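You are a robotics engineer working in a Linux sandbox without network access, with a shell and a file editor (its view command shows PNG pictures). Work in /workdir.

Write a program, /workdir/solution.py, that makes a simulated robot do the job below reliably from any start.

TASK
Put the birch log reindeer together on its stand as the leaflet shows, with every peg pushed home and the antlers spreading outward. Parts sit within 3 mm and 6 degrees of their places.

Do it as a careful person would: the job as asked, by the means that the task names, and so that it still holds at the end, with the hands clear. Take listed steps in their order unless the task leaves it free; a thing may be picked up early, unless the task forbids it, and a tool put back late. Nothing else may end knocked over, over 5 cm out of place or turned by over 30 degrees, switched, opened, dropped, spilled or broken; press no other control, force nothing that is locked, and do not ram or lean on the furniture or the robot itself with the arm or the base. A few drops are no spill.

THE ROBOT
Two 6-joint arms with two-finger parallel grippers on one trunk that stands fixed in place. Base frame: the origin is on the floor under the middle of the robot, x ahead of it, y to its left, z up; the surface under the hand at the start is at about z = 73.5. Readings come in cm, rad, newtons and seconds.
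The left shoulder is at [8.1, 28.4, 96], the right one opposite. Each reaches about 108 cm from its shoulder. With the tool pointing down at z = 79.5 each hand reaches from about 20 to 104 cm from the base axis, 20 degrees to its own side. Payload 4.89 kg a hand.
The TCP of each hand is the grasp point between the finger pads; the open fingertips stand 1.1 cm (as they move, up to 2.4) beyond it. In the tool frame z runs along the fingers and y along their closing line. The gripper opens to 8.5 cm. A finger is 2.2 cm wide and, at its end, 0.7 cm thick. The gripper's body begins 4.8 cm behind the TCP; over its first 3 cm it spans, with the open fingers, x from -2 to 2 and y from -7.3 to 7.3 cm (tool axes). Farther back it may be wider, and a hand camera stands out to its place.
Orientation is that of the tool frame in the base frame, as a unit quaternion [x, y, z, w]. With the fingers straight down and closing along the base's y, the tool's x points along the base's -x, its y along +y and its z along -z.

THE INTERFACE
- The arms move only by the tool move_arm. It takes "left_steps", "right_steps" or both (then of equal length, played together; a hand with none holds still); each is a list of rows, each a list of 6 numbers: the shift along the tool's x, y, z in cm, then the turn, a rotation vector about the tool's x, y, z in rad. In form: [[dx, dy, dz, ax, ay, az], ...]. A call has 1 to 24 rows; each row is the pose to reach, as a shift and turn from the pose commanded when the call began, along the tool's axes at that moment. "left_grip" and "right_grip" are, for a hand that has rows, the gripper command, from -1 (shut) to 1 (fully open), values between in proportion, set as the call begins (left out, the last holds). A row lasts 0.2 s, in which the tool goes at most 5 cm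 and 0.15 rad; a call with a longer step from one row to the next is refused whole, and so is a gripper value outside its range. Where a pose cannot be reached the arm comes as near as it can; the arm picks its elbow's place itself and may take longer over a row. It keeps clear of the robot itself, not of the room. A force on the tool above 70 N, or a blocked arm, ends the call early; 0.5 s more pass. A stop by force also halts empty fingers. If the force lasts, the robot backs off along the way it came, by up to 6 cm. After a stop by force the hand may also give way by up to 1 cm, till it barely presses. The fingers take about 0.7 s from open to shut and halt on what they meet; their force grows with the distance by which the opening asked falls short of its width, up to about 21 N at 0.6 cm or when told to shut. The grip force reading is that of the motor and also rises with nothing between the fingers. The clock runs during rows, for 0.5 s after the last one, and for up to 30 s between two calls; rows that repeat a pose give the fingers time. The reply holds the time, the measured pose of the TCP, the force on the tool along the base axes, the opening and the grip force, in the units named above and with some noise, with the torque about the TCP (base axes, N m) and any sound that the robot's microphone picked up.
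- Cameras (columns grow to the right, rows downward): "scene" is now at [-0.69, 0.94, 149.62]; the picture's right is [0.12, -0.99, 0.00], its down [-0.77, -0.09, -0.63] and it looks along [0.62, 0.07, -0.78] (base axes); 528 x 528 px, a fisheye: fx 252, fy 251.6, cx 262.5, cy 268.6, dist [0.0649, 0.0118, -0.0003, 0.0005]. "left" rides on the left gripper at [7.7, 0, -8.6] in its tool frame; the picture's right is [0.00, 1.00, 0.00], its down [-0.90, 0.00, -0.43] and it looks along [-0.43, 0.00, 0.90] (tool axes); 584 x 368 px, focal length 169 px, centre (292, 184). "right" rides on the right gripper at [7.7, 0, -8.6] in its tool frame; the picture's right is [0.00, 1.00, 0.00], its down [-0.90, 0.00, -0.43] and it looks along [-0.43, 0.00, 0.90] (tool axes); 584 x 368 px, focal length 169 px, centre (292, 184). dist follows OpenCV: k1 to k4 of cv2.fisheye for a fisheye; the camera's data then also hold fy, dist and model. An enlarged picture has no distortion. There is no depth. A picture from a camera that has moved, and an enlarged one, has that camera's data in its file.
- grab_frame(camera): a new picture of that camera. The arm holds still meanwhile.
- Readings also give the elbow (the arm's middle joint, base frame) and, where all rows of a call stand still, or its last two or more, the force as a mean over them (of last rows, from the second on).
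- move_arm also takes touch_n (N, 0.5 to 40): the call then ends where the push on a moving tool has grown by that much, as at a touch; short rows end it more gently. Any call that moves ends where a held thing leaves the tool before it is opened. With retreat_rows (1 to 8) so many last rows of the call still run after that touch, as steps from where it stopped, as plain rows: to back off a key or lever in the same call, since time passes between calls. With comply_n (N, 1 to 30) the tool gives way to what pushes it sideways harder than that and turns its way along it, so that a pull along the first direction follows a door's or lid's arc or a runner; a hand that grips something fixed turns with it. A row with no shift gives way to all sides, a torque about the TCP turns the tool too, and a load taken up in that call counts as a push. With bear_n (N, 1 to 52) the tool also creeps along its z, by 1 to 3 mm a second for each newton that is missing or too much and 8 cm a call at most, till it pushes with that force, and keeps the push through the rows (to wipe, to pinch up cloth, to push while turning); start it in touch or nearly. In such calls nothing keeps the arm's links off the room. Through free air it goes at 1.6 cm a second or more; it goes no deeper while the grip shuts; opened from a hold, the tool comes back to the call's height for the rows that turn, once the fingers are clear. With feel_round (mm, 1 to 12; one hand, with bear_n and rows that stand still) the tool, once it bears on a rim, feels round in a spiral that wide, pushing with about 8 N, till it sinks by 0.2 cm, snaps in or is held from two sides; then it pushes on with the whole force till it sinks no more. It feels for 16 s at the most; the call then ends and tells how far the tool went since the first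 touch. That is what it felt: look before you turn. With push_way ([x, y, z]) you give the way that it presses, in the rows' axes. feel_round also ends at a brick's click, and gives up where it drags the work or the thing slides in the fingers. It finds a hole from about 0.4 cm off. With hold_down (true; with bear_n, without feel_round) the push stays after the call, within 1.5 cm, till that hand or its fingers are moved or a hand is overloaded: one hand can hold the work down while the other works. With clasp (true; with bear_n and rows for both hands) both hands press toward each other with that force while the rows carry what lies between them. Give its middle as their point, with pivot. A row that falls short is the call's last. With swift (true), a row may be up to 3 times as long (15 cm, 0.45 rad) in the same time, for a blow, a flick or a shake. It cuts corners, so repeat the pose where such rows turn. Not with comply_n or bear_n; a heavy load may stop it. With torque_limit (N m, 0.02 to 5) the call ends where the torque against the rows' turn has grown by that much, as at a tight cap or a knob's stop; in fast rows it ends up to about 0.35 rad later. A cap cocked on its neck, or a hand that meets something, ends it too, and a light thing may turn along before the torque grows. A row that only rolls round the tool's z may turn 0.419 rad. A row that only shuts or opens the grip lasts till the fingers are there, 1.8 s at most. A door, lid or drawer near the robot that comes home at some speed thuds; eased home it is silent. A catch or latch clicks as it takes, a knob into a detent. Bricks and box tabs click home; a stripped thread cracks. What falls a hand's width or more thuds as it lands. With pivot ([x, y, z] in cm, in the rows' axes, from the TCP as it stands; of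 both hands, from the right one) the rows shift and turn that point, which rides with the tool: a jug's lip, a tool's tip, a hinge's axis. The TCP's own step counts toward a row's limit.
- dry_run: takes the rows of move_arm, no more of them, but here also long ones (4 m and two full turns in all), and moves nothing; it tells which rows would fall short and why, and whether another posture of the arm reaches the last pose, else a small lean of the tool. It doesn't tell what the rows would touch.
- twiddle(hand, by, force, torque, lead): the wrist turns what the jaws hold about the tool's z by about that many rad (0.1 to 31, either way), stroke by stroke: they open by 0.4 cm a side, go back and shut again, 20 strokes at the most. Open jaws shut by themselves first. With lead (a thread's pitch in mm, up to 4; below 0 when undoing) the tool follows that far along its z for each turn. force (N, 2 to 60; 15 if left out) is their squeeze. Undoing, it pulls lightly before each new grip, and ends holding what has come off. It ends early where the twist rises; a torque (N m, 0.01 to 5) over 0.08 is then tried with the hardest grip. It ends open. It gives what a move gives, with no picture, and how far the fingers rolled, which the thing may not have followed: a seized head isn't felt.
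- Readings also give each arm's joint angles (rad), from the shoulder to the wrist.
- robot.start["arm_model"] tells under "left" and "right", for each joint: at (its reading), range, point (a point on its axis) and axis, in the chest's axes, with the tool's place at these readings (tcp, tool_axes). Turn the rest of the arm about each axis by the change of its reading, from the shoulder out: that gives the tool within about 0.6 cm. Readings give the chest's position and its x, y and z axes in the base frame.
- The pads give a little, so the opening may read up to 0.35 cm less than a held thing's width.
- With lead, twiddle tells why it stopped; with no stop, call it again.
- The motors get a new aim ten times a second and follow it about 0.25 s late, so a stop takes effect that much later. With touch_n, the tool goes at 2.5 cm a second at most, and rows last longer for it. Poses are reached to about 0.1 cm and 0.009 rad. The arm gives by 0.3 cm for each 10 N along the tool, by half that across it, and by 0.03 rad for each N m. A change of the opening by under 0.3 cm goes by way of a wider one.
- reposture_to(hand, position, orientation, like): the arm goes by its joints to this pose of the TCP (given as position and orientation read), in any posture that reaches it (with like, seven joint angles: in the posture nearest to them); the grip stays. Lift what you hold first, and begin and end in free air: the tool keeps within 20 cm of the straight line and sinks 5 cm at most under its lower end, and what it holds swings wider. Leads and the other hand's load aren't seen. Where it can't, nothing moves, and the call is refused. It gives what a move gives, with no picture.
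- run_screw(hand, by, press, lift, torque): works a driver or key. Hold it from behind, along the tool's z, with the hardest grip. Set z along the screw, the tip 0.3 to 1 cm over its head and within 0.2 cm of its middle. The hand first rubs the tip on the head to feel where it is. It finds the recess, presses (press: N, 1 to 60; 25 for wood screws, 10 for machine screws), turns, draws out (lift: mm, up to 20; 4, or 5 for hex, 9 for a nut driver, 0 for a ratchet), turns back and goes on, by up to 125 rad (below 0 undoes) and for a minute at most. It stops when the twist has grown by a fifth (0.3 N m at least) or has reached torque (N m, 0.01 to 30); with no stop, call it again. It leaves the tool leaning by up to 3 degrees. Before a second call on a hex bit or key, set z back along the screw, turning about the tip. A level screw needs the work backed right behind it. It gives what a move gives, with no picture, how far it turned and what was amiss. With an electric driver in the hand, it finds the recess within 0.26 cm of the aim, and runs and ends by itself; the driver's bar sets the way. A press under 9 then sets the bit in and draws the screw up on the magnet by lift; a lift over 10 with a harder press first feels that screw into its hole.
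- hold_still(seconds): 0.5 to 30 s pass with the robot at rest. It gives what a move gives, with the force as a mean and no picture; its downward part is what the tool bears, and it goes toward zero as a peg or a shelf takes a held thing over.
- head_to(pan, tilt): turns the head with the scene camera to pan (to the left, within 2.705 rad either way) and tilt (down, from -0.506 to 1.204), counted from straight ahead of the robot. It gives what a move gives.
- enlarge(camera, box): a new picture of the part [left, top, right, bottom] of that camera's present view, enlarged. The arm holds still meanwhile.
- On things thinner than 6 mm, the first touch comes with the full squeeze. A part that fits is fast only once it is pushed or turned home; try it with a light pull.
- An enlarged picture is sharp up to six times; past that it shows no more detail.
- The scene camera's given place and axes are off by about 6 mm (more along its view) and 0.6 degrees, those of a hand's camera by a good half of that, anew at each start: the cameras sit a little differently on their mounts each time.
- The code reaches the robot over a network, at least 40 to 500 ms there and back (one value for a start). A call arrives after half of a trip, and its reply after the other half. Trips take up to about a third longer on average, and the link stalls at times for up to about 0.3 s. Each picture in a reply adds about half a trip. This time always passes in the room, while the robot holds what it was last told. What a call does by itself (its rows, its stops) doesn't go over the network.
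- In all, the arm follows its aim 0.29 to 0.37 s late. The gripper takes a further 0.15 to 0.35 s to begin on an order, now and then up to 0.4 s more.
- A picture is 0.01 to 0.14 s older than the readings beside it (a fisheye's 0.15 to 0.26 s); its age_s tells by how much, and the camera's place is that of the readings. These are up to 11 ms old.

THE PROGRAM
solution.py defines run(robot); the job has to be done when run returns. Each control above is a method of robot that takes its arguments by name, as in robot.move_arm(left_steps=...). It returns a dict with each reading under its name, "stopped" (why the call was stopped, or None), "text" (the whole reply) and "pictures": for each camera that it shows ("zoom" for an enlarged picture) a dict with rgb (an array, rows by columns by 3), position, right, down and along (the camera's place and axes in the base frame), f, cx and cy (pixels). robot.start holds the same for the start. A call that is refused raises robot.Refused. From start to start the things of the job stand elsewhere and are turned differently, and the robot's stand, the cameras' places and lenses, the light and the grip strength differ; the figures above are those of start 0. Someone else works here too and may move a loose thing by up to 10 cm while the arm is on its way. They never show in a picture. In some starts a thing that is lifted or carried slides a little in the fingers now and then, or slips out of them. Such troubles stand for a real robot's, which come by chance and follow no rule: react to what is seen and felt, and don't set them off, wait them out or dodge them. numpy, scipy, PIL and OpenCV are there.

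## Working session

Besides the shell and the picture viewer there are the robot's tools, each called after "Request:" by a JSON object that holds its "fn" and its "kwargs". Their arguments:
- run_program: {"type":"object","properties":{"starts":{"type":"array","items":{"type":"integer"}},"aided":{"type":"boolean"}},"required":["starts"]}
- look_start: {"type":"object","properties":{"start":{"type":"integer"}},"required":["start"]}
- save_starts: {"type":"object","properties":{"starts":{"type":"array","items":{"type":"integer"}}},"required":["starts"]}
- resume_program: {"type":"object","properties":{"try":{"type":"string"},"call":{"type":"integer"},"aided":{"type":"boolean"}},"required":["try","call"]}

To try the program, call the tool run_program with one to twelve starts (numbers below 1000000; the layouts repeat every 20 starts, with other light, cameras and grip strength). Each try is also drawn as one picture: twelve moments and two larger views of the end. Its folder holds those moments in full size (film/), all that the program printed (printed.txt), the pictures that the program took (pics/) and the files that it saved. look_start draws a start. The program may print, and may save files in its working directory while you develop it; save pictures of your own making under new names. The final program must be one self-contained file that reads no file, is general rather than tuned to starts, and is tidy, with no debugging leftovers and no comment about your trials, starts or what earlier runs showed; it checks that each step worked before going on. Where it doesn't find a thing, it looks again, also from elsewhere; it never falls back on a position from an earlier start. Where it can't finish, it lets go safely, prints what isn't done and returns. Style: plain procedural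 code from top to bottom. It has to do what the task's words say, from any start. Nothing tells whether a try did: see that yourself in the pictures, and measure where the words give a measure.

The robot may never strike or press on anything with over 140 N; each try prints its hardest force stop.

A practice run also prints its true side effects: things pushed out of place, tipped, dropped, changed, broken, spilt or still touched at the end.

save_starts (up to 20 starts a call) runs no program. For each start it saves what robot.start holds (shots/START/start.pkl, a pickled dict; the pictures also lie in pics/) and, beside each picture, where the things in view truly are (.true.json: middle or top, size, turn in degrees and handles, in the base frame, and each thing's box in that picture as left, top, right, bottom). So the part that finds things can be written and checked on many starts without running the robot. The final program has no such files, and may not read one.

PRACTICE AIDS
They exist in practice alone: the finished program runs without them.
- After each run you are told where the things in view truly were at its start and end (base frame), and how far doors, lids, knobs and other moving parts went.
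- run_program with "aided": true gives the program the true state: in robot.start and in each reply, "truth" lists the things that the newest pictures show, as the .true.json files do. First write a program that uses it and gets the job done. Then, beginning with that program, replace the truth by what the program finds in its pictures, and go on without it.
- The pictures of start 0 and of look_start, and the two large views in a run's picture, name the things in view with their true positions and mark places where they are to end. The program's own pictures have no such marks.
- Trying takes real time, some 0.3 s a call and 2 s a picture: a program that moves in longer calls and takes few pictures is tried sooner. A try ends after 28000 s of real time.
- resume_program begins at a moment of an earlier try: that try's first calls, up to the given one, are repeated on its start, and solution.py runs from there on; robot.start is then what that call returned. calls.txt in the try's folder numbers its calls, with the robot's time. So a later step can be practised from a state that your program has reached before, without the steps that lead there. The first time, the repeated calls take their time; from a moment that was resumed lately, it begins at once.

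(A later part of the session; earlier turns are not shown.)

View /workdir/runs/022_start2/film.png

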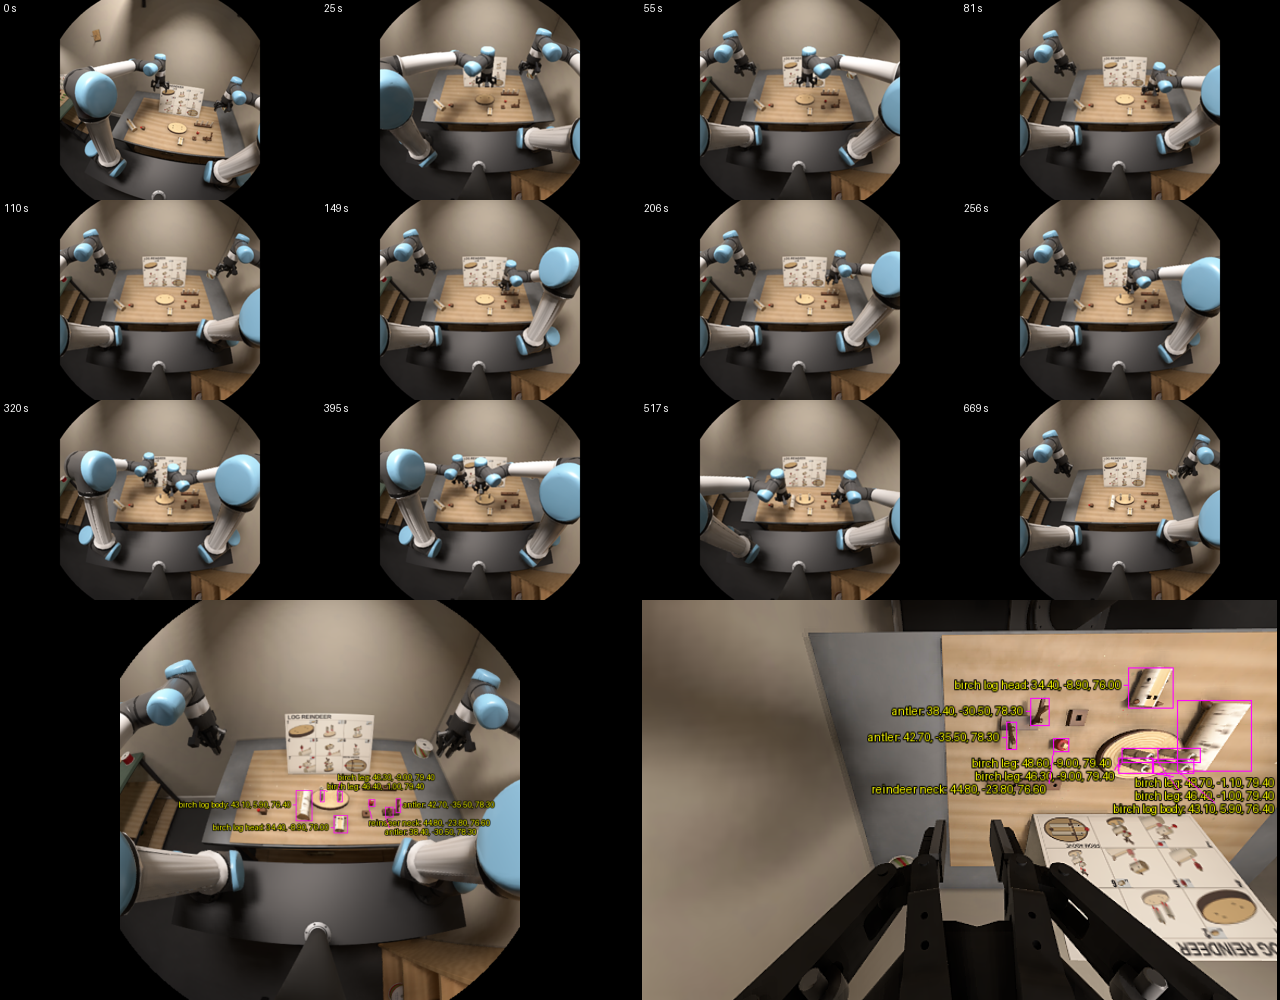

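```bash
cd /workdir && cat > fl <<'E'
#!/bin/bash
# fl RUN FROMCALL TOCALL
awk -v a=$2 -v b=$3 '{n=substr($3,2)+0; if(n>=a&&n<=b) print}' /workdir/runs/$1/log.txt | grep -v " pic \| park \|'touch_n': 3}" | sed 's/  */ /g; s/\[ /[/g; s/ \]/]/g; s/^ //; s/STOP stopped in row \([0-9]*\) ([a-z ]*):\(.\{22\}\).*/STOP \1\2/; s/ F \[[^]]*\]//; s/-0\. /0 /g; s/0\. /0 /g' | cut -d' ' -f3- | cut -c1-150
E
chmod +x fl; ./fl 022_start4 322 345; echo; ./fl 022_start9 318 380
```

```text
#322 move left 16 {} [27.41 17.78 82.02 -0.17 -0.17 -164.48] w 6.25 
#324 fit111 head [85] 0.76 [27.52 17.91 74.39 0 0 -164.16] d [0 0.02 0 0 0 0.08]
#324 fit112 head [84, 85] 0.76 [27.48 17.91 74.36 -1.01 0.24 -164.14] d [-0.04 0.02 -0.04 0.07 0.72 0.1]
#325 move left 8 {'touch_n': 5} [27.31 17.84 77.2 -0.83 0 -164.26] w 6.25 
#327 fit113 head [86] 0.74 [27.48 17.9 74.36 -1.01 0.24 -164.19] d [0 -0.01 0 0 0 -0.05]
#327 fit114 head [84, 86] 0.78 [27.49 17.9 74.38 -0.87 0.34 -164.16] d [0.02 -0.01 0.03 0.08 -0.09 -0.02]
#328 move left 1 {'left_grip': -1.0} [27.31 17.84 77.22 -0.83 0 -164.26] w 3.97 
#329 move left 3 {'touch_n': 10} [27.3 17.75 79.19 -0.83 0 -164.26] w 3.97 
#329 push_home neck
#331 move left 17 {} [42.58 9.72 94.78 0.51 -0.25 -90.] w 3.97 
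#331 watch right
#333 move right 10 {} [47.24 -9.5 96.92 0 0 20.28] w 3.92 
#336 fit115 head [87, 88] 0.78 [42.59 9.99 91.96 0.69 0.16 -89.94] d [0.05 0 -0.01 0.11 0.2 -0.06]
#336 fit116 neck [87, 88] 0.63 [42.53 9.3 86.52 -1.67 -1.41 -88.56] d [0 0 -0.1 -2.1 0.91 0.91]
#336 fit117 neck [87, 88] 0.64 [42.53 9.3 86.51 -1.75 -1.52 -88.37] d [0 0.01 -0.1 -2.22 0.88 1.1]
#341 move left 16 {'touch_n': 6.0} [42.56 9.6 91.76 0.25 -0.51 -90.16] w 3.97 STOP 16 the force on the tool
#344 fit118 head [89, 90] 0.76 [42.58 9.83 88.92 0.21 -0.06 -89.91] d [-0.01 0 0.01 0.15 0.05 -0.05]
#344 fit119 neck [89, 90] 0.00 [42.53 9.3 86.52 -1.67 -1.41 -88.56] d [0 0 0 0 0 0.]
#344 fit120 neck [89, 90] 0.00 [42.53 9.3 86.52 -1.67 -1.41 -88.56] d [0 0 0 0 0 0.]
#344 !! push_home the neck is not where it was
#344 put_back
#344 set_down

#318 move right 20 {} [39.15 3.1 94.79 0.35 0.12 -42.45] w 3.93 
#319 move right 7 {} [42.57 4.43 94.82 0.64 0.38 -89.67] w 3.93 
#319 watch left
#321 move left 15 {} [19.68 6.66 102.16 0.37 0.37 80.1] w 7.1 
#324 fit100 head [85, 86] 0.63 [42.58 4.69 92. 1.79 0.56 -89.83] d [0.03 0.01 -0.01 -0.63 0.8 0.16]
#324 fit101 neck [85, 86] 0.68 [42.57 4.31 86.57 -0.2 0.21 -91.04] d [-0.02 0.04 -0.1 0.04 0.51 -0.56]
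#328 move right 17 {'touch_n': 6.0} [42.59 4.57 91.79 -0.51 -0.13 -89.68] w 3.93 STOP 17 the force on the tool
#331 fit102 head [87, 88] 0.64 [42.6 4.8 88.99 0.67 0.18 -89.89] d [0.02 0 -0.02 -0.05 0.06 0.05]
#331 fit103 neck [87, 88] 0.68 [42.61 4.29 86.58 -0.75 -0.28 -91.22] d [0.04 -0.02 0.01 -0.66 0.04 -0.18]
#332 move right 7 {} [42.59 4.54 94.06 -0.51 -0.13 -89.68] w 3.93 
#335 fit104 head [89, 90] 0.62 [42.57 4.78 91.25 0.72 0.39 -89.85] d [0.01 0 0.01 0.1 0.16 -0.03]
#335 fit105 neck [89, 90] 0.70 [42.63 4.3 86.53 -0.2 0.43 -91.13] d [0.02 0 -0.05 0.8 0.09 0.09]
#338 move right 16 {'touch_n': 6.0} [42.7 4.53 91.8 -1.02 0.13 -89.67] w 3.93 STOP 16 the force on the tool
#341 fit106 head [91, 92] 0.66 [42.68 4.75 89. 0.28 0.26 -89.87] d [0 0.01 -0.01 -0.14 -0.18 -0.02]
#341 fit107 neck [91, 92] 0.77 [42.66 4.28 86.55 -0.73 0.25 -91.22] d [0.04 -0.01 0.02 -0.45 0.22 -0.09]
#342 move right 7 {} [42.69 4.48 94.1 -0.89 0 -89.67] w 3.93 
#345 fit108 head [93, 94] 0.65 [42.67 4.66 91.25 0.17 0.13 -89.85] d [-0.04 0 0.04 0.02 -0.13 -0.01]
#345 fit109 neck [93, 94] 0.67 [42.68 4.29 86.52 0.08 0.06 -90.4] d [0.02 0.01 -0.03 0.38 -0.64 0.82]
#348 move right 17 {'touch_n': 6.0} [42.73 4.71 92.9 -0.51 0.38 -89.68] w 3.93 STOP 6 the force on the tool
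#353 move right 17 {'touch_n': 6.0} [42.7 4.62 91.82 -0.38 0.13 -89.68] w 3.93 STOP 17 the force on the tool
#356 fit110 head [95, 96] 0.61 [42.71 4.84 89. 0.95 0.37 -89.92] d [0.02 0 -0.02 0.03 0.16 0.08]
#356 fit111 neck [95, 96] 0.73 [42.72 4.34 86.54 -0.7 -0.34 -90.52] d [0.04 0.05 0.02 -0.75 0.25 -0.12]
#357 move right 7 {} [42.76 4.62 94.04 -0.25 0.13 -89.68] w 3.93 
#360 fit112 head [97, 98] 0.64 [42.76 4.83 91.21 0.83 0.34 -89.83] d [-0.01 -0.01 0.01 0.09 -0.09 -0.08]
#360 fit113 neck [97, 98] 0.71 [42.74 4.34 86.5 0.11 -0.18 -90.44] d [0.02 0 -0.04 0.61 -0.42 0.08]
#365 move right 18 {'touch_n': 6.0} [42.78 4.64 91.82 -0.76 -0.25 -89.67] w 3.93 STOP 17 the force on the tool
#368 fit114 head [99, 100] 0.61 [42.78 4.85 89.01 0.69 0.02 -89.93] d [0.02 0.01 -0.02 -0.14 0.16 0.09]
#368 fit115 neck [99, 100] 0.57 [42.76 4.34 86.51 -0.23 -0.28 -90.5] d [0.02 0 0.01 -0.27 0.15 -0.06]
#368 fit116 neck [99, 100] 0.59 [42.76 4.34 86.51 -0.19 -0.24 -90.49] d [0.02 0 0.01 -0.23 0.15 -0.05]
#369 move right 7 {} [42.75 4.63 94.05 -0.64 -0.38 -89.67] w 3.93 
#372 fit117 head [101, 102] 0.69 [42.75 4.82 91.23 0.49 -0.22 -89.76] d [-0.02 0 0 0 -0.28 -0.16]
#372 fit118 neck [101, 102] 0.68 [42.78 4.33 86.48 -0.1 -0.22 -90.2] d [0.02 -0.01 -0.04 0.12 -0.04 0.3]
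#374 move right 17 {'touch_n': 6.0} [42.78 4.59 91.81 -0.38 0 -89.68] w 3.93 STOP 16 the force on the tool
#377 fit119 head [103, 104] 0.63 [42.79 4.83 89.02 0.92 0.43 -89.88] d [0.03 0 -0.02 0.09 0.25 0.11]
#377 fit120 neck [103, 104] 0.69 [42.8 4.36 86.49 -0.52 -0.39 -90.28] d [0.02 0.02 0.01 -0.38 0.16 -0.08]
#378 move right 7 {} [42.86 4.59 93.98 -0.64 0.51 -89.67] w 3.93 
```

```bash
cd /workdir && ./fl 022_start3 455 520 | head -90; echo; ./fl 022_start7 432 461 | head -42
```

```text
#455 move left 1 {} [47.67 6.93 92.2 5.08 4.95 -88.6] w 1.76 
#458 fit149 nose [110, 111] 0.71 [47.67 5.7 90.45 -68.92 -68.6 -69.36] d [0.02 0 0 0.38 0.44 0.37]
#458 fit150 head [110, 111] 0.76 [47.61 -0.15 88.94 -0.4 -0.07 -89.68] d [-0.02 0 0.01 -0.09 -0.08 0.12]
#461 move left 6 {'touch_n': 2.0} [47.58 5.29 92.1 4.57 4.44 -88.13] w 1.76 
#464 fit151 nose [112, 113] 0.78 [47.61 4.05 90.38 -69.48 -69.56 -68.] d [0.01 0 -0.02 0.4 -0.73 -0.18]
#464 fit152 head [112, 113] 0.55 [47.64 -0.18 88.94 0.8 1.14 -88.21] d [0.03 -0.02 0.01 1.54 0.03 1.47]
#464 fit153 head [112, 113] 0.55 [47.64 -0.18 88.94 0.86 1.29 -88.] d [0.03 -0.03 0 1.68 0.07 1.68]
#465 move left 5 {} [47.45 6.82 92.12 4.57 4.44 -88.13] w 1.76 
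#468 fit154 nose [114, 115] 0.70 [47.47 5.59 90.4 -69.58 -69.24 -67.64] d [0.02 0 -0.01 0.43 0.08 -0.03]
#468 fit155 head [114, 115] 0.73 [47.66 -0.34 88.9 -0.34 0.14 -90.37] d [0.02 -0.16 -0.04 -1.37 0.08 -2.15]
#473 move left 7 {'touch_n': 2.0} [47.6 5.01 92.09 6.22 4.31 -88.43] w 1.76 
#476 fit156 nose [116, 117] 0.79 [47.66 3.79 90.33 -69.28 -68.97 -68.64] d [-0.03 0 0.02 0.55 -0.31 0.13]
#476 fit157 head [116, 117] 0.52 [47.71 -0.24 88.93 1.07 1.96 -85.8] d [0.05 0.1 0.03 2.09 0.26 4.55]
#476 fit158 head [116, 117] 0.52 [47.71 -0.24 88.93 1.08 1.94 -85.79] d [0.05 0.1 0.03 2.09 0.25 4.56]
#477 move left 5 {'touch_n': 2.0} [47.41 4.51 92.08 6.22 4.31 -88.43] w 1.76 
#480 fit159 head [118, 119] 0.40 [47.55 -0.15 88.96 0.3 0.69 -84.52] d [-0.16 0.09 0.03 -1.29 -0.39 1.29]
#480 fit160 head [118, 119] 0.41 [47.57 -0.17 88.95 0.71 1.13 -83.82] d [-0.14 0.07 0.02 -0.74 -0.36 1.98]
#481 move left 5 {'touch_n': 2.0} [47.55 3.98 92.07 6.22 4.31 -88.43] w 1.76 
#484 fit161 head [120, 121] 0.46 [47.6 -0.04 89.12 -0.78 1.09 -88.19] d [0.05 0.12 0.16 -0.49 0.94 -3.66]
#484 fit162 head [120, 121] 0.50 [47.57 0.05 89.14 -1.29 0.33 -89.15] d [0.01 0.2 0.18 -1.3 0.75 -4.62]
#484 let_go
#485 move left 1 {'left_grip': -0.43529411764705883} [47.55 3.97 92.07 6.22 4.31 -88.43] w 2.41 ['heard: thud']
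#486 move left 9 {'touch_n': 5} [47.35 3.39 97.54 6.22 4.31 -88.43] w 2.41 
#489 fit163 head [122, 123] 0.54 [47.51 -0.08 88.94 0.15 0.32 -87.46] d [-0.06 -0.13 -0.2 0.94 -0.91 1.7]
#489 fit164 head [122, 123] 0.68 [47.54 -0.24 88.93 0.35 0.49 -86.8] d [-0.03 -0.29 -0.21 1.18 -0.93 2.35]
#489 fit165 nose [122, 123] 0.18 [47.37 2.81 90.42 -68.82 -69.22 -69.27] d [0 -0.03 0 0 0 -0.]
#489 fit166 nose [122, 123] 0.18 [47.37 2.81 90.42 -68.82 -69.22 -69.27] d [0 -0.03 0 0 0 -0.]
#489 sits nose False [-0.12 0.23 -0.08 0.09 -0.27 0.58] plan [-0.2 0.11 -0.04 0.09 -0.27 0.58]
#489 !! mount the nose does not sit right
#489 inspect
#489 watch left
#491 move left 9 {} [42.05 17.48 97.09 0.16 -0.16 -160.3] w 2.41 
#491 watch right
#493 move right 13 {} [56.75 -22.96 102.28 -0.33 0.16 -160.08] w 2.2 
#496 fit167 head [124, 125] 0.69 [47.55 -0.35 88.9 -0.23 -0.4 -87.91] d [0.01 -0.11 -0.03 -0.94 -0.21 -1.11]
#496 fit168 antler [124, 125] 0.66 [46.96 -1.97 92.24 6.39 -0.38 -177.07] d [-0.02 -0.01 0.02 -0.55 -4.08 2.53]
#496 fit169 antler [124, 125] 0.66 [46.96 -1.97 92.24 6.4 -0.35 -177.12] d [-0.02 -0.01 0.03 -0.54 -4.09 2.48]
#496 sits second antler True [0.02 0.01 0.02 0.57 4.07 2.55] plan [-0.08 0.04 -0.08 0.57 4.07 2.55]
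#496 watch left
#498 move left 2 {} [42.24 20.53 102.19 0 0 -160.19] w 2.41 
#498 watch right
#500 move right 20 {} [49.59 -23.48 102.17 -0.69 0.11 -0.34] w 2.2 
#501 move right 20 {} [42.18 -24.15 102.06 -0.16 0.16 159.85] w 2.2 
#504 fit170 head [126, 127] 0.69 [47.5 -0.37 88.92 -0.57 -0.22 -87.66] d [-0.04 -0.02 0.02 -0.11 0.33 0.25]
#504 fit171 antler [126, 127] 0.63 [48.21 -1.92 92.28 -3.23 4.49 1.97] d [0.01 0 0.05 -3.56 4.54 1.7]
#504 fit172 antler [126, 127] 0.63 [48.21 -1.92 92.29 -3.24 4.49 1.97] d [0.01 0 0.05 -3.57 4.54 1.7]
#504 sits first antler False [0.01 0 0.05 -3.54 4.56 1.68] plan [0.09 0 -0.03 -3.54 4.56 1.68]
#504 mount first antler
#504 pick first antler
#504 close_in_on first antler
#506 move left 20 {} [46.12 34.92 109.14 -0.34 0 0.11] w 2.41 
#506 look_down_on right
#508 move right 9 {} [48.75 -1.43 105.94 -0.16 0.16 159.85] w 2.2 
#510 fit173 antler [128] 0.76 [48.22 -1.79 92.28 -2.17 4.13 2.06] d [0.01 0.13 0 1.07 -0.34 0.06]
#511 move right 1 {'right_grip': -0.3411764705882352} [48.75 -1.43 105.94 -0.16 0.16 159.85] w 2.79 
#513 move right 20 {} [50.03 -1.29 105.86 -2.07 4.25 9.87] w 2.79 
#514 move right 3 {} [50 -1.19 101.3 -1.83 4.13 2.18] w 2.79 
#516 fit174 antler [129] 0.78 [48.23 -1.8 92.28 -2.18 4.13 2.42] d [0.02 -0.01 0 0 0 0.35]
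#516 fit175 antler [128, 129] 0.78 [48.22 -1.83 92.28 -2.68 4.04 2.08] d [0.01 -0.04 -0.01 -0.51 -0.1 0.04]
#517 move right 8 {'touch_n': 5} [49.57 -1.68 96.13 -2.98 4.01 2.06] w 2.79 
#519 fit176 antler [130] 0.69 [48.26 -1.83 92.28 -2.68 4.04 2.06] d [0.03 0 0 0 0 -0.03]
#519 fit177 antler [128, 130] 0.72 [48.23 -1.82 92.27 -2.52 4.02 2.12] d [0 0.01 0 0.16 -0.01 0.03]
#520 move right 1 {'right_grip': -1.0} [49.56 -1.68 96.14 -2.98 4.01 2.06] w 0.6 

#432 move left 1 {'left_grip': -1.0} [35.58 42.67 78.35 -0.51 -0.25 -89.84] w 1.77 
#433 move left 9 {'touch_n': 10} [35.58 45.43 78.39 -0.51 -0.25 -89.84] w 1.77 
#434 move left 3 {'touch_n': 10} [35.54 45.42 80.38 -0.51 -0.25 -89.84] w 1.77 
#434 push_home head
#436 move left 13 {} [42.38 22.84 92.07 0.38 0.13 -89.92] w 1.77 
#436 watch right
#438 move right 18 {} [24.31 13.23 95.36 0.12 -0.12 -60.41] w 2.19 
#441 fit134 nose [110, 111] 0.74 [42.38 21.32 90.42 -69.72 -69.25 -69.2] d [-0.06 0 0.09 0.33 -0.67 0.32]
#441 fit135 head [110, 111] 0.75 [42.51 14.83 88.91 0.15 0.08 -90.31] d [-0.02 0 -0.04 0.3 -0.26 -0.63]
#443 move left 7 {'touch_n': 2.0} [42.5 20.43 92.06 1.27 1.02 -88.86] w 1.77 
#446 fit136 nose [112, 113] 0.75 [42.54 18.91 90.33 -66.49 -67.45 -69.61] d [-0.01 0.01 0.04 0.1 2.08 -0.31]
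#446 fit137 head [112, 113] 0.78 [42.53 14.82 88.88 -0.23 0.14 -90.1] d [0.03 0 -0.03 -0.2 0.29 0.21]
#447 move left 5 {'touch_n': 2.0} [42.41 19.95 91.95 1.27 1.02 -88.86] w 1.77 
#450 fit138 head [114, 115] 0.81 [42.52 14.81 88.9 -1.07 -1.42 -88.74] d [-0.02 -0.01 0.02 -1.53 -0.47 1.36]
#451 move left 6 {'touch_n': 2.0} [42.29 19.34 92.01 1.27 1.02 -88.86] w 1.77 
#454 fit139 head [116, 117] 0.81 [42.46 14.77 88.91 0.01 -0.17 -87.24] d [-0.06 -0.04 0.01 1.48 0.15 1.51]
#454 let_go
#455 move left 1 {'left_grip': -0.19999999999999996} [42.3 19.34 92.01 1.27 1.02 -88.86] w 3.34 
#456 move left 9 {'touch_n': 5} [42.28 19.21 97.56 1.14 0.89 -88.86] w 3.34 
#459 fit140 head [118, 119] 0.76 [42.5 14.77 88.89 0 0.2 -86.79] d [0.04 0 -0.02 0.22 0.25 0.44]
#459 fit141 nose [118, 119] 0.61 [42.31 17.87 90.31 -68.5 -69.2 -69.25] d [-0.01 0.01 -0.05 0 0 0.]
#459 fit142 nose [118, 119] 0.61 [42.31 17.87 90.31 -68.5 -69.2 -69.25] d [-0.01 0.01 -0.05 0 0 0.]
#459 sits nose True [-0.05 -0.01 0.01 0 0 -0.] plan [-0.11 -0.1 0.1 0 0 -0.]
#459 inspect
#459 watch left
#459 !! watch the left hand finds no place to watch from
#459 inspect
#459 watch left
#459 !! watch the left hand finds no place to watch from
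#459 inspect
#459 watch left
#459 !! watch the left hand finds no place to watch from
#459 inspect
#459 watch left
#459 !! watch the left hand finds no place to watch from
#459 inspect
#459 watch left
#459 !! watch the left hand finds no place to watch from
#459 inspect
#459 watch left
#459 !! watch the left hand finds no place to watch from
#459 inspect
```

```bash
cd /workdir; ls; wc -l src/*; cat build.sh; cat res.sh; cat sm; cat fl; cat lg; cat ed.py
```

```text
__pycache__
base.py
build.sh
cal0.py
cal1.py
cal2.py
cal_start0.pkl
debug_tail.py
dev.py
dev2.py
ed.py
exp.py
fl
geo.py
geo1.py
geo2.py
geo3.py
geo4.py
geo5.py
lay.py
lg
mont.py
ms.py
pics
res.sh
runs
see.py
shots
shp.py
sm
solution.py
src
src_old
start0
t1.py
t10.py
t11.py
t2.py
t3.py
t4.py
t5.py
t6.py
t7.py
t8.py
t9.py
  213 src/10_geometry.py
  162 src/20_parts.py
  172 src/30_vision.py
  256 src/40_arms.py
  283 src/50_looking.py
  334 src/60_handling.py
   92 src/70_run.py
 1512 total
#!/bin/bash
cd /workdir
if [ "$1" = final ]; then cat src/*.py > solution.py; else cat src/*.py debug_tail.py $1 > solution.py; fi
python -m py_compile solution.py && wc -l solution.py
#!/bin/bash
cd /workdir
python -c "
import base64;print('_CALL=$2\n_STATE=',base64.b64encode(open('runs/$1/state_$2.pkl','rb').read()))" > /tmp/state.py
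./build.sh /tmp/state.py
#!/bin/bash
for r in /workdir/runs/$1*; do echo $(basename $r) $(grep -c ' sits .* True' $r/log.txt) ok; grep -h '!!\| sits .* False\|end$' $r/log.txt | sed 's/  */ /g; s/\[ /[/g; s/ \]/]/g; s/ plan.*//' | cut -c1-170; done
#!/bin/bash
# fl RUN FROMCALL TOCALL
awk -v a=$2 -v b=$3 '{n=substr($3,2)+0; if(n>=a&&n<=b) print}' /workdir/runs/$1/log.txt | grep -v " pic \| park \|'touch_n': 3}" | sed 's/  */ /g; s/\[ /[/g; s/ \]/]/g; s/^ //; s/STOP stopped in row \([0-9]*\) ([a-z ]*):\(.\{22\}\).*/STOP \1\2/; s/ F \[[^]]*\]//; s/-0\. /0 /g; s/0\. /0 /g' | cut -d' ' -f3- | cut -c1-150
#!/bin/bash
# lg RUN [from-pattern] [all]
f=/workdir/runs/$1/log.txt
if [ -n "$3" ]; then g=' pic '; else g=' pic \| move \| park '; fi
sed -n "/${2:-.}/,\$p" $f | grep -v "$g" | sed 's/  */ /g; s/\[ /[/g; s/ \]/]/g' | cut -c1-200
def sub(f,*pairs):
    f='/workdir/src/'+[x for x in __import__('os').listdir('/workdir/src') if x.startswith(str(f))][0]
    s=open(f).read()
    for a,b in zip(pairs[::2],pairs[1::2]):
        assert s.count(a)==1,(f,s.count(a),a)
        s=s.replace(a,b)
    open(f,'w').write(s)
```

```bash
cd /workdir; cat src/10_geometry.py src/20_parts.py
```

```text
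"""Puts the birch log reindeer together on its stand: legs, body, neck, head, antlers, nose.

The head camera finds the things on the board. The hand cameras are calibrated on the stand's holes and then
place each part by fitting its outline to their pictures. One hand carries a part while the other watches from
the side, so that peg and hole are lined up by sight before the peg is pushed home.

Lengths are in cm, angles in degrees unless said otherwise, and poses are 4 x 4 matrices.
"""
from itertools import product
from types import SimpleNamespace

import cv2
import numpy as np
from scipy.ndimage import maximum_filter
from scipy.optimize import least_squares
from scipy.spatial import ConvexHull
from scipy.spatial.transform import Rotation

# ---------------------------------------------------------------- poses

UP = np.array([0.0, 0.0, 1.0])


def shift(x=0.0, y=0.0, z=0.0):
    pose = np.eye(4)
    pose[:3, 3] = x, y, z
    return pose


def turn(x=0.0, y=0.0, z=0.0):
    """The pose that turns by a rotation vector."""
    pose = np.eye(4)
    pose[:3, :3] = cv2.Rodrigues(np.radians([x, y, z]))[0]
    return pose


def inverse(pose):
    back = np.eye(4)
    back[:3, :3] = pose[:3, :3].T
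    back[:3, 3] = -pose[:3, :3].T @ pose[:3, 3]
    return back


def apply(pose, points):
    return np.asarray(points, float) @ pose[:3, :3].T + pose[:3, 3]


def as_row(pose):
    """A pose as its shift and its rotation vector in rad."""
    return np.r_[pose[:3, 3], Rotation.from_matrix(pose[:3, :3]).as_rotvec()]


def from_row(row):
    return shift(*row[:3]) @ turn(*np.degrees(row[3:]))


def placed_at(pose, point):
    moved = pose.copy()
    moved[:3, 3] = point
    return moved


def nudged(pose, change):
    """A pose shifted and turned about its own origin by a row, along the axes of the frame it is given in."""
    return placed_at(from_row(change) @ pose, pose[:3, 3] + change[:3])


def change_between(start, end):
    """The row by which one pose has to be nudged to become another."""
    return np.r_[end[:3, 3] - start[:3, 3], as_row(end @ inverse(start))[3:]]


def apart(a, b):
    """How far two poses differ: (cm, degrees)."""
    cosine = (np.trace(a[:3, :3].T @ b[:3, :3]) - 1) / 2
    return np.linalg.norm(a[:3, 3] - b[:3, 3]), np.degrees(np.arccos(np.clip(cosine, -1, 1)))


def unit(vectors):
    return vectors / np.maximum(np.linalg.norm(vectors, axis=-1, keepdims=True), 1e-9)


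def angle_between(a, b):
    return np.degrees(np.arccos(np.clip(unit(a) @ unit(b), -1, 1)))


def righting(way, to):
    """The least turn that brings one direction to another."""
    axis = np.cross(way, to)
    return turn(*angle_between(way, to) * (unit(axis) if np.linalg.norm(axis) > 1e-6 else np.array([1.0, 0.0, 0.0])))


# ---------------------------------------------------------------- shapes: convex solids and drawn lines


def box(x, y, z):
    return np.array(list(product(x, y, z)), float)


def ring(radius, z=0.0, sides=32):
    angles = (np.arange(sides) + 0.5) * 2 * np.pi / sides
    return np.c_[radius * np.cos(angles), radius * np.sin(angles), np.full(sides, z)]


def oblong(half_x, half_y, z=0.0):
    return np.array([[-half_x, -half_y, z], [half_x, -half_y, z], [half_x, half_y, z], [-half_x, half_y, z]])


def turned_wood(*profile, sides=32):
    """A round piece from its radii and heights."""
    return np.vstack([ring(radius, z, sides) for radius, z in profile])


def solid(points):
    """A convex solid as its face planes and a ball around it."""
    middle = (points.min(axis=0) + points.max(axis=0)) / 2
    return {"planes": np.unique(np.round(ConvexHull(points).equations, 4), axis=0), "middle": middle,
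            "radius": np.linalg.norm(points - middle, axis=1).max()}


def height_over(piece, points):
    """How far points lie outside a solid at least; below 0 inside it."""
    return (points @ piece["planes"][:, :3].T + piece["planes"][:, 3]).max(axis=1)


def hull_edges(points):
    """The edges of a convex piece: their ends and the normals of the two faces that meet there."""
    hull = ConvexHull(points)
    normals = hull.equations[:, :3]
    return [(*points[np.delete(hull.simplices[i], k)], normals[i], normals[j])
            for i, neighbours in enumerate(hull.neighbors) for k, j in enumerate(neighbours)
            if j > i and normals[i] @ normals[j] < 0.99999]


def edge_samples(edges, spacing):
    """Rows of place, direction, the two face normals and length, spread along edges."""
    samples = []
    for a, b, first, second in edges:
        length = np.linalg.norm(b - a)
        count = max(1, round(length / spacing))
        places = a + np.outer((np.arange(count) + 0.5) / count, b - a)
        samples.append(np.c_[places, np.tile(np.r_[(b - a) / length, first, second, length / count], (count, 1))])
    return np.vstack(samples)


def shape(pieces, lines=(), spacing=0.12):
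    """A thing made of convex pieces, with lines (points, face normal) drawn on them, as points along its edges."""
    solids = [solid(points) for points in pieces]
    drawn = [(a, b, normal, normal) for points, normal in lines
             for a, b in (zip(points, np.roll(points, -1, axis=0)) if len(points) > 2 else [points])]
    samples = edge_samples([edge for points in pieces for edge in hull_edges(points)] + drawn, spacing)
    points, first, second = samples[:, 0:3], samples[:, 6:9], samples[:, 9:12]
    probes = points[np.unique(np.round(points / (3 * spacing)), axis=0, return_index=True)[1]]
    bend = (first * second).sum(axis=1)

    def filled(offset):
        return np.any([height_over(piece, points + offset) < 0 for piece in solids], axis=0)

    flush = np.any([filled(0.04 * unit(beyond - bend[:, None] * face) - 0.015 * face)
                    for face, beyond in ((first, second), (second, first))], axis=0)
    keep = ~(flush & (np.abs(bend) < 0.9) & ~filled(0.03 * first) & ~filled(0.03 * second))
    corners = np.vstack(pieces)
    return {"points": points[keep], "along": samples[keep, 3:6], "first": first[keep], "second": second[keep],
            "sharp": ((bend < 0.75) | (bend > 0.999999))[keep], "length": samples[keep, 12], "solids": solids,
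            "probes": np.vstack([probes, corners]), "corners": corners, **solid(corners)}


def hidden(points, eye, form):
    """Which points lie behind a shape, as seen from the eye; all in the shape's frame."""
    behind = np.zeros(len(points), bool)
    rays = eye - points
    ways = unit(rays)
    for piece in form["solids"]:
        near = np.flatnonzero(np.linalg.norm(np.cross(ways, piece["middle"] - eye), axis=1) < piece["radius"])
        if len(near) and height_over(piece, eye[None])[0] > 0:
            height = points[near] @ piece["planes"][:, :3].T + piece["planes"][:, 3] + 0.015
            slope = rays[near] @ piece["planes"][:, :3].T
            slope[np.abs(slope) < 1e-9] = 1e-9
            enters = np.where(slope < 0, -height / slope, 0.0).max(axis=1).clip(min=0.0)
            leaves = np.where(slope > 0, -height / slope, 1.0).min(axis=1).clip(max=1.0)
            behind[near] |= leaves > enters
    return behind


def covered(points, eye, bodies):
    """Which points lie behind one of the bodies (shape, pose), as seen from the eye."""
    behind = np.zeros(len(points), bool)
    ways = unit(points - eye)
    for form, pose in bodies:
        near = np.linalg.norm(np.cross(ways, apply(pose, form["middle"]) - eye), axis=1) < form["radius"]
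        if near.any():
            back = inverse(pose)
            behind[near] |= hidden(apply(back, points[near]), apply(back, eye), form)
    return behind


def room_for_points(points, form, most):
    """The gap between points and a shape, in the shape's frame; no more than most is told."""
    for piece in form["solids"]:
        near = points[np.linalg.norm(points - piece["middle"], axis=1) < piece["radius"] + max(most, 0)]
        if len(near):
            most = min(most, height_over(piece, near).min())
    return most


def room_between(movers, bodies, most=2.0):
    """The least gap between two lists of bodies (shape, pose); no more than most is told."""
    for (form, pose), (other, its_pose) in product(movers, bodies):
        relative = inverse(its_pose) @ pose
        if height_over(other, apply(relative, [form["middle"]]))[0] < form["radius"] + most:
            most = room_for_points(apply(relative, form["probes"]), other, most)
            most = room_for_points(apply(inverse(relative), other["probes"]), form, most)
    return most


# ---------------------------------------------------------------- the kit
# The board's frame lies on its top under the stand, with x toward the reindeer's tail. A part's frame lies on
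# the face that meets its host, and every part goes in along its own -z.

DOWN = turn(y=180)
TABLE_HEIGHT, BOARD_THICKNESS, STAND_HEIGHT = 73.5, 0.9, 2.0
BOARD_EDGES = np.array([[-44, 44], [-22, 35.5]])
LEG_HOLES = np.array([[-4, 1.15, 0], [4, 1.15, 0], [-4, -1.15, 0], [4, -1.15, 0]], float)


def square_peg(half_x, half_y, foot, tip, chamfer=0.13):
    shoulder = tip - chamfer * np.sign(tip - foot)
    return np.vstack([oblong(half_x, half_y, foot), oblong(half_x, half_y, shoulder),
                      oblong(half_x - chamfer, half_y - chamfer, tip)])


def planed_log(half_length, radius, axis, top):
    """A round log along x that is planed flat below and above."""
    angles = np.linspace(np.arcsin(-axis / radius), np.arcsin((top - axis) / radius), 17)
    return np.array([[x, side * radius * np.cos(angle), axis + radius * np.sin(angle)]
                     for x in (-half_length, half_length) for side in (-1, 1) for angle in angles])


def strip(half_length, half_width, z):
    """The borders of the bare wood along a log's flat."""
    return [(box((-half_length, half_length), [y], [z]), UP if z else -UP) for y in (-half_width, half_width)]


def over_board(points):
    """Which points, in the board's frame, lie over it."""
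    return np.all((points[..., :2] > BOARD_EDGES[:, 0]) & (points[..., :2] < BOARD_EDGES[:, 1]), axis=-1)


def board_shape():
    slab = box(*BOARD_EDGES, (-BOARD_THICKNESS, 0))
    leg_rack, antler_rack = box((16.1, 33.9), (5.6, 8.4), (0, 1.6)), box((24, 32), (-8.4, -5.6), (0, 1.4))
    neck_holder, nose_block = box((14.45, 17.7), (-9.6, -6.4), (0, 1.5)), box((-31, -28.6), (-8.2, -5.8), (0, 3.4))
    return shape([slab, leg_rack, antler_rack, neck_holder, nose_block], spacing=0.3)


def leaflet_shape():
    """The leaning card with its prop, from the middle of its lower front edge."""
    return shape([np.vstack([box((-21, 21), (0, 19.3), [0]), box((-21, 21), (14, 15), [26.5])])], spacing=0.3)


def stand_shape():
    disc = turned_wood((1, -STAND_HEIGHT), (1, 0), sides=48) * [8.92, 5.59, 1]
    bark = ring(1, sides=48) * [8.5, 5.32, 1]
    return shape([disc], [(bark, UP)] + [(ring(0.41) + hole, UP) for hole in LEG_HOLES])


def leg_shape():
    twig = turned_wood((0.7, 0), (0.77, 0.03), (0.8, 0.1), (0.8, 5.9), (0.77, 5.97), (0.7, 6), sides=24)
    pegs = turned_wood((0.23, -1.1), (0.395, -0.92), (0.395, 6.92), (0.23, 7.1), sides=24)
    return shape([twig, pegs], [(ring(0.41, 0), -UP), (ring(0.41, 6), UP)])


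def body_shape():
    tail = apply(shift(5.82, 0, 4.54) @ turn(y=33), turned_wood((0.4, -0.4), (0.67, 0), (0.66, 0.66), (0.05, 2.05), sides=16))
    holes = [(oblong(0.47, 0.47, 4.4) + [-4.3, 0, 0], UP)] + [(ring(0.43) + hole, -UP) for hole in LEG_HOLES]
    return shape([planed_log(6.25, 2.7, 1.9, 4.4), tail], holes + strip(6.25, 0.82, 4.4))


def neck_shape():
    barrel = turned_wood((0.92, 0), (1.075, 0.07), (1.14, 0.22), (1.14, 2.18), (1.075, 2.33), (0.92, 2.4))
    return shape([barrel, square_peg(0.455, 0.455, 0, -1.0), square_peg(0.455, 0.455, 2.4, 3.4)], spacing=0.08)


def head_shape():
    ear = turned_wood((0.18, 0), (0.49, 0.54), (0.1, 1.42), sides=16)
    ears = [apply(shift(2.5, side * 1.65, 2.39) @ turn(x=-60 * side), ear) for side in (-1, 1)]
    holes = [(oblong(0.31, 0.37, 3.3) + [1.61, side * 0.62, 0], UP) for side in (-1, 1)]
    holes += [(oblong(0.48, 0.48) + [0.5, 0, 0], -UP),
              (apply(shift(-3.1, 0, 1.46) @ turn(y=90), ring(0.32)), np.array([-1.0, 0.0, 0.0]))]
    return shape([planed_log(3.1, 2.0, 1.65, 3.3)] + ears, holes + strip(3.1, 0.91, 3.3) + strip(3.1, 0.91, 0))


def antler_shape():
    """Flat in y, spreading toward x."""

    def tine(*ends):
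        return np.array([[x + a, y, z + b] for x, z in ends for a, b, _ in ring(0.4, sides=12) for y in (-0.295, 0.295)])

    fork, crown = (0.375, 1.56), (1.89, 3.31)
    stem = np.vstack([oblong(0.4, 0.295), tine(fork)])
    return shape([square_peg(0.35, 0.275, 0, -0.95, 0.02), stem, tine(fork, crown), tine((0.65, 2.11), (0.51, 4.46)),
                  tine(crown, (2.605, 5.96)), tine(crown, (3.98, 4.09))], spacing=0.08)


def nose_shape():
    ball = turned_wood(*[(0.885 * np.cos(a), 0.88 + 0.885 * np.sin(a)) for a in np.linspace(-1.5, 1.5, 13)], sides=24)
    peg = turned_wood((0.3, 0.3), (0.3, -1.305), (0.185, -1.46), sides=24)
    return shape([ball, peg], [(ring(0.31, 0.06), -UP)], spacing=0.08)


def spins(count):
    return [turn(z=360 * step / count) for step in range(count)]


def with_flips(turns, length):
    return turns + [shift(z=length) @ DOWN @ each for each in turns]


def resting_poses(form, middle, alike):
    """The poses over a floor in which a shape with this centre of mass stays put, the upright one first."""
    planes = form["planes"]
    heights = -(planes[:, :3] @ middle + planes[:, 3])
    rests, downs = [], []
    for i in np.argsort(planes[:, 2]):
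        down = planes[i, :3]
        stable = heights[i] < heights.min() + 1.1 and height_over(form, np.array([middle + heights[i] * down]))[0] < 0.003
        if stable and all(angle_between(down, each[:3, :3] @ known) > 14 for known in downs for each in alike):
            downs.append(down)
            rests.append(shift(z=heights[i]) @ righting(down, -UP) @ shift(*-middle))
    return rests


def kind(form, tint, middle, alike, peg=0.0, grips=()):
    """A sort of thing.

    alike are the turns that leave it looking the same, and peg is how deep it goes into its host. A grip is a
    tool pose on the part, the part's width there, how far the fingertips reach past it, and a rank.
    """
    middle = np.array(middle, float)
    return SimpleNamespace(form=form, tint=tint, middle=middle, alike=alike, peg=peg, grips=list(grips),
                           rests=resting_poses(form, middle, alike))


def kit():
    """The sorts of things on the board."""
    leg_grips = [(spin @ shift(z=z) @ DOWN, 1.6, 1.3, 0.0) for spin in spins(24)[:12] for z in (4.9, 1.1)]
    body_grips = [(shift(x, 0, 1.9) @ DOWN, 5.4, 1.1, abs(x)) for x in (0, -1.5, 1.5)]
    neck_grips = [(spin @ shift(z=z) @ DOWN, 2.3, 0.85, abs(z - 1.2)) for spin in spins(24)[:12] for z in (1.2, 0.8, 1.6)]
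    head_grips = [(shift(0.2, 0, 1.65) @ DOWN, 4.0, 1.1, 0.0), (shift(z=1.65) @ turn(z=90) @ DOWN, 6.2, 1.1, 1.0)]
    antler_grips = [(shift(1.1, 0, 2.9) @ DOWN, 0.6, 1.3, 0.0), (shift(0.2, 0, 0.75) @ turn(z=90) @ DOWN, 0.8, 0.5, 2.0)]
    nose_grips = [(spin @ shift(z=1.5) @ DOWN, 1.8, 0.9, 0.0) for spin in spins(24)[:12]]
    return {
        "board": kind(board_shape(), "dark", (0, 0, 0), spins(1)),
        "leaflet": kind(leaflet_shape(), "bark", (0, 9, 8), spins(1)),
        "stand": kind(stand_shape(), "dark", (0, 0, -1), spins(2)),
        "leg": kind(leg_shape(), "bark", (0, 0, 3), with_flips(spins(24), 6), 1.1, leg_grips),
        "body": kind(body_shape(), "bark", (0, 0, 2.1), spins(1), 1.1, body_grips),
        "neck": kind(neck_shape(), "red", (0, 0, 1.2), with_flips(spins(4), 2.4), 1.12, neck_grips),
        "head": kind(head_shape(), "bark", (0, 0, 1.65), spins(1), 1.12, head_grips),
        "antler": kind(antler_shape(), "dark", (1.3, 0, 2.7), spins(1), 0.95, antler_grips),
        "nose": kind(nose_shape(), "red", (0, 0, 0.6), spins(24), 1.46, nose_grips),
    }


def leaflet_steps():
    """The parts in the leaflet's order: (name, sort, host, seat on the host, seat in the board's holders)."""
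    steps = [(f"leg {i + 1}", "leg", "stand", shift(*hole), shift(17.5 + 5 * i, 7, 1.6)) for i, hole in enumerate(LEG_HOLES)]
    return steps + [
        ("body", "body", "stand", shift(z=6.0), None),
        ("neck", "neck", "body", shift(-4.3, 0, 4.28), None),
        ("head", "head", "neck", shift(-0.5, 0, 2.28), None),
        ("first antler", "antler", "head", shift(1.61, 0.62, 3.3) @ turn(z=90), shift(30.5, -7, 1.4) @ turn(z=90)),
        ("second antler", "antler", "head", shift(1.61, -0.62, 3.3) @ turn(z=-90), shift(25.5, -7, 1.4) @ turn(z=-90)),
        ("nose", "nose", "head", shift(-3.1, 0, 1.46) @ turn(y=-90), shift(-31.08, -7, 2.38) @ turn(y=-90)),
    ]
```

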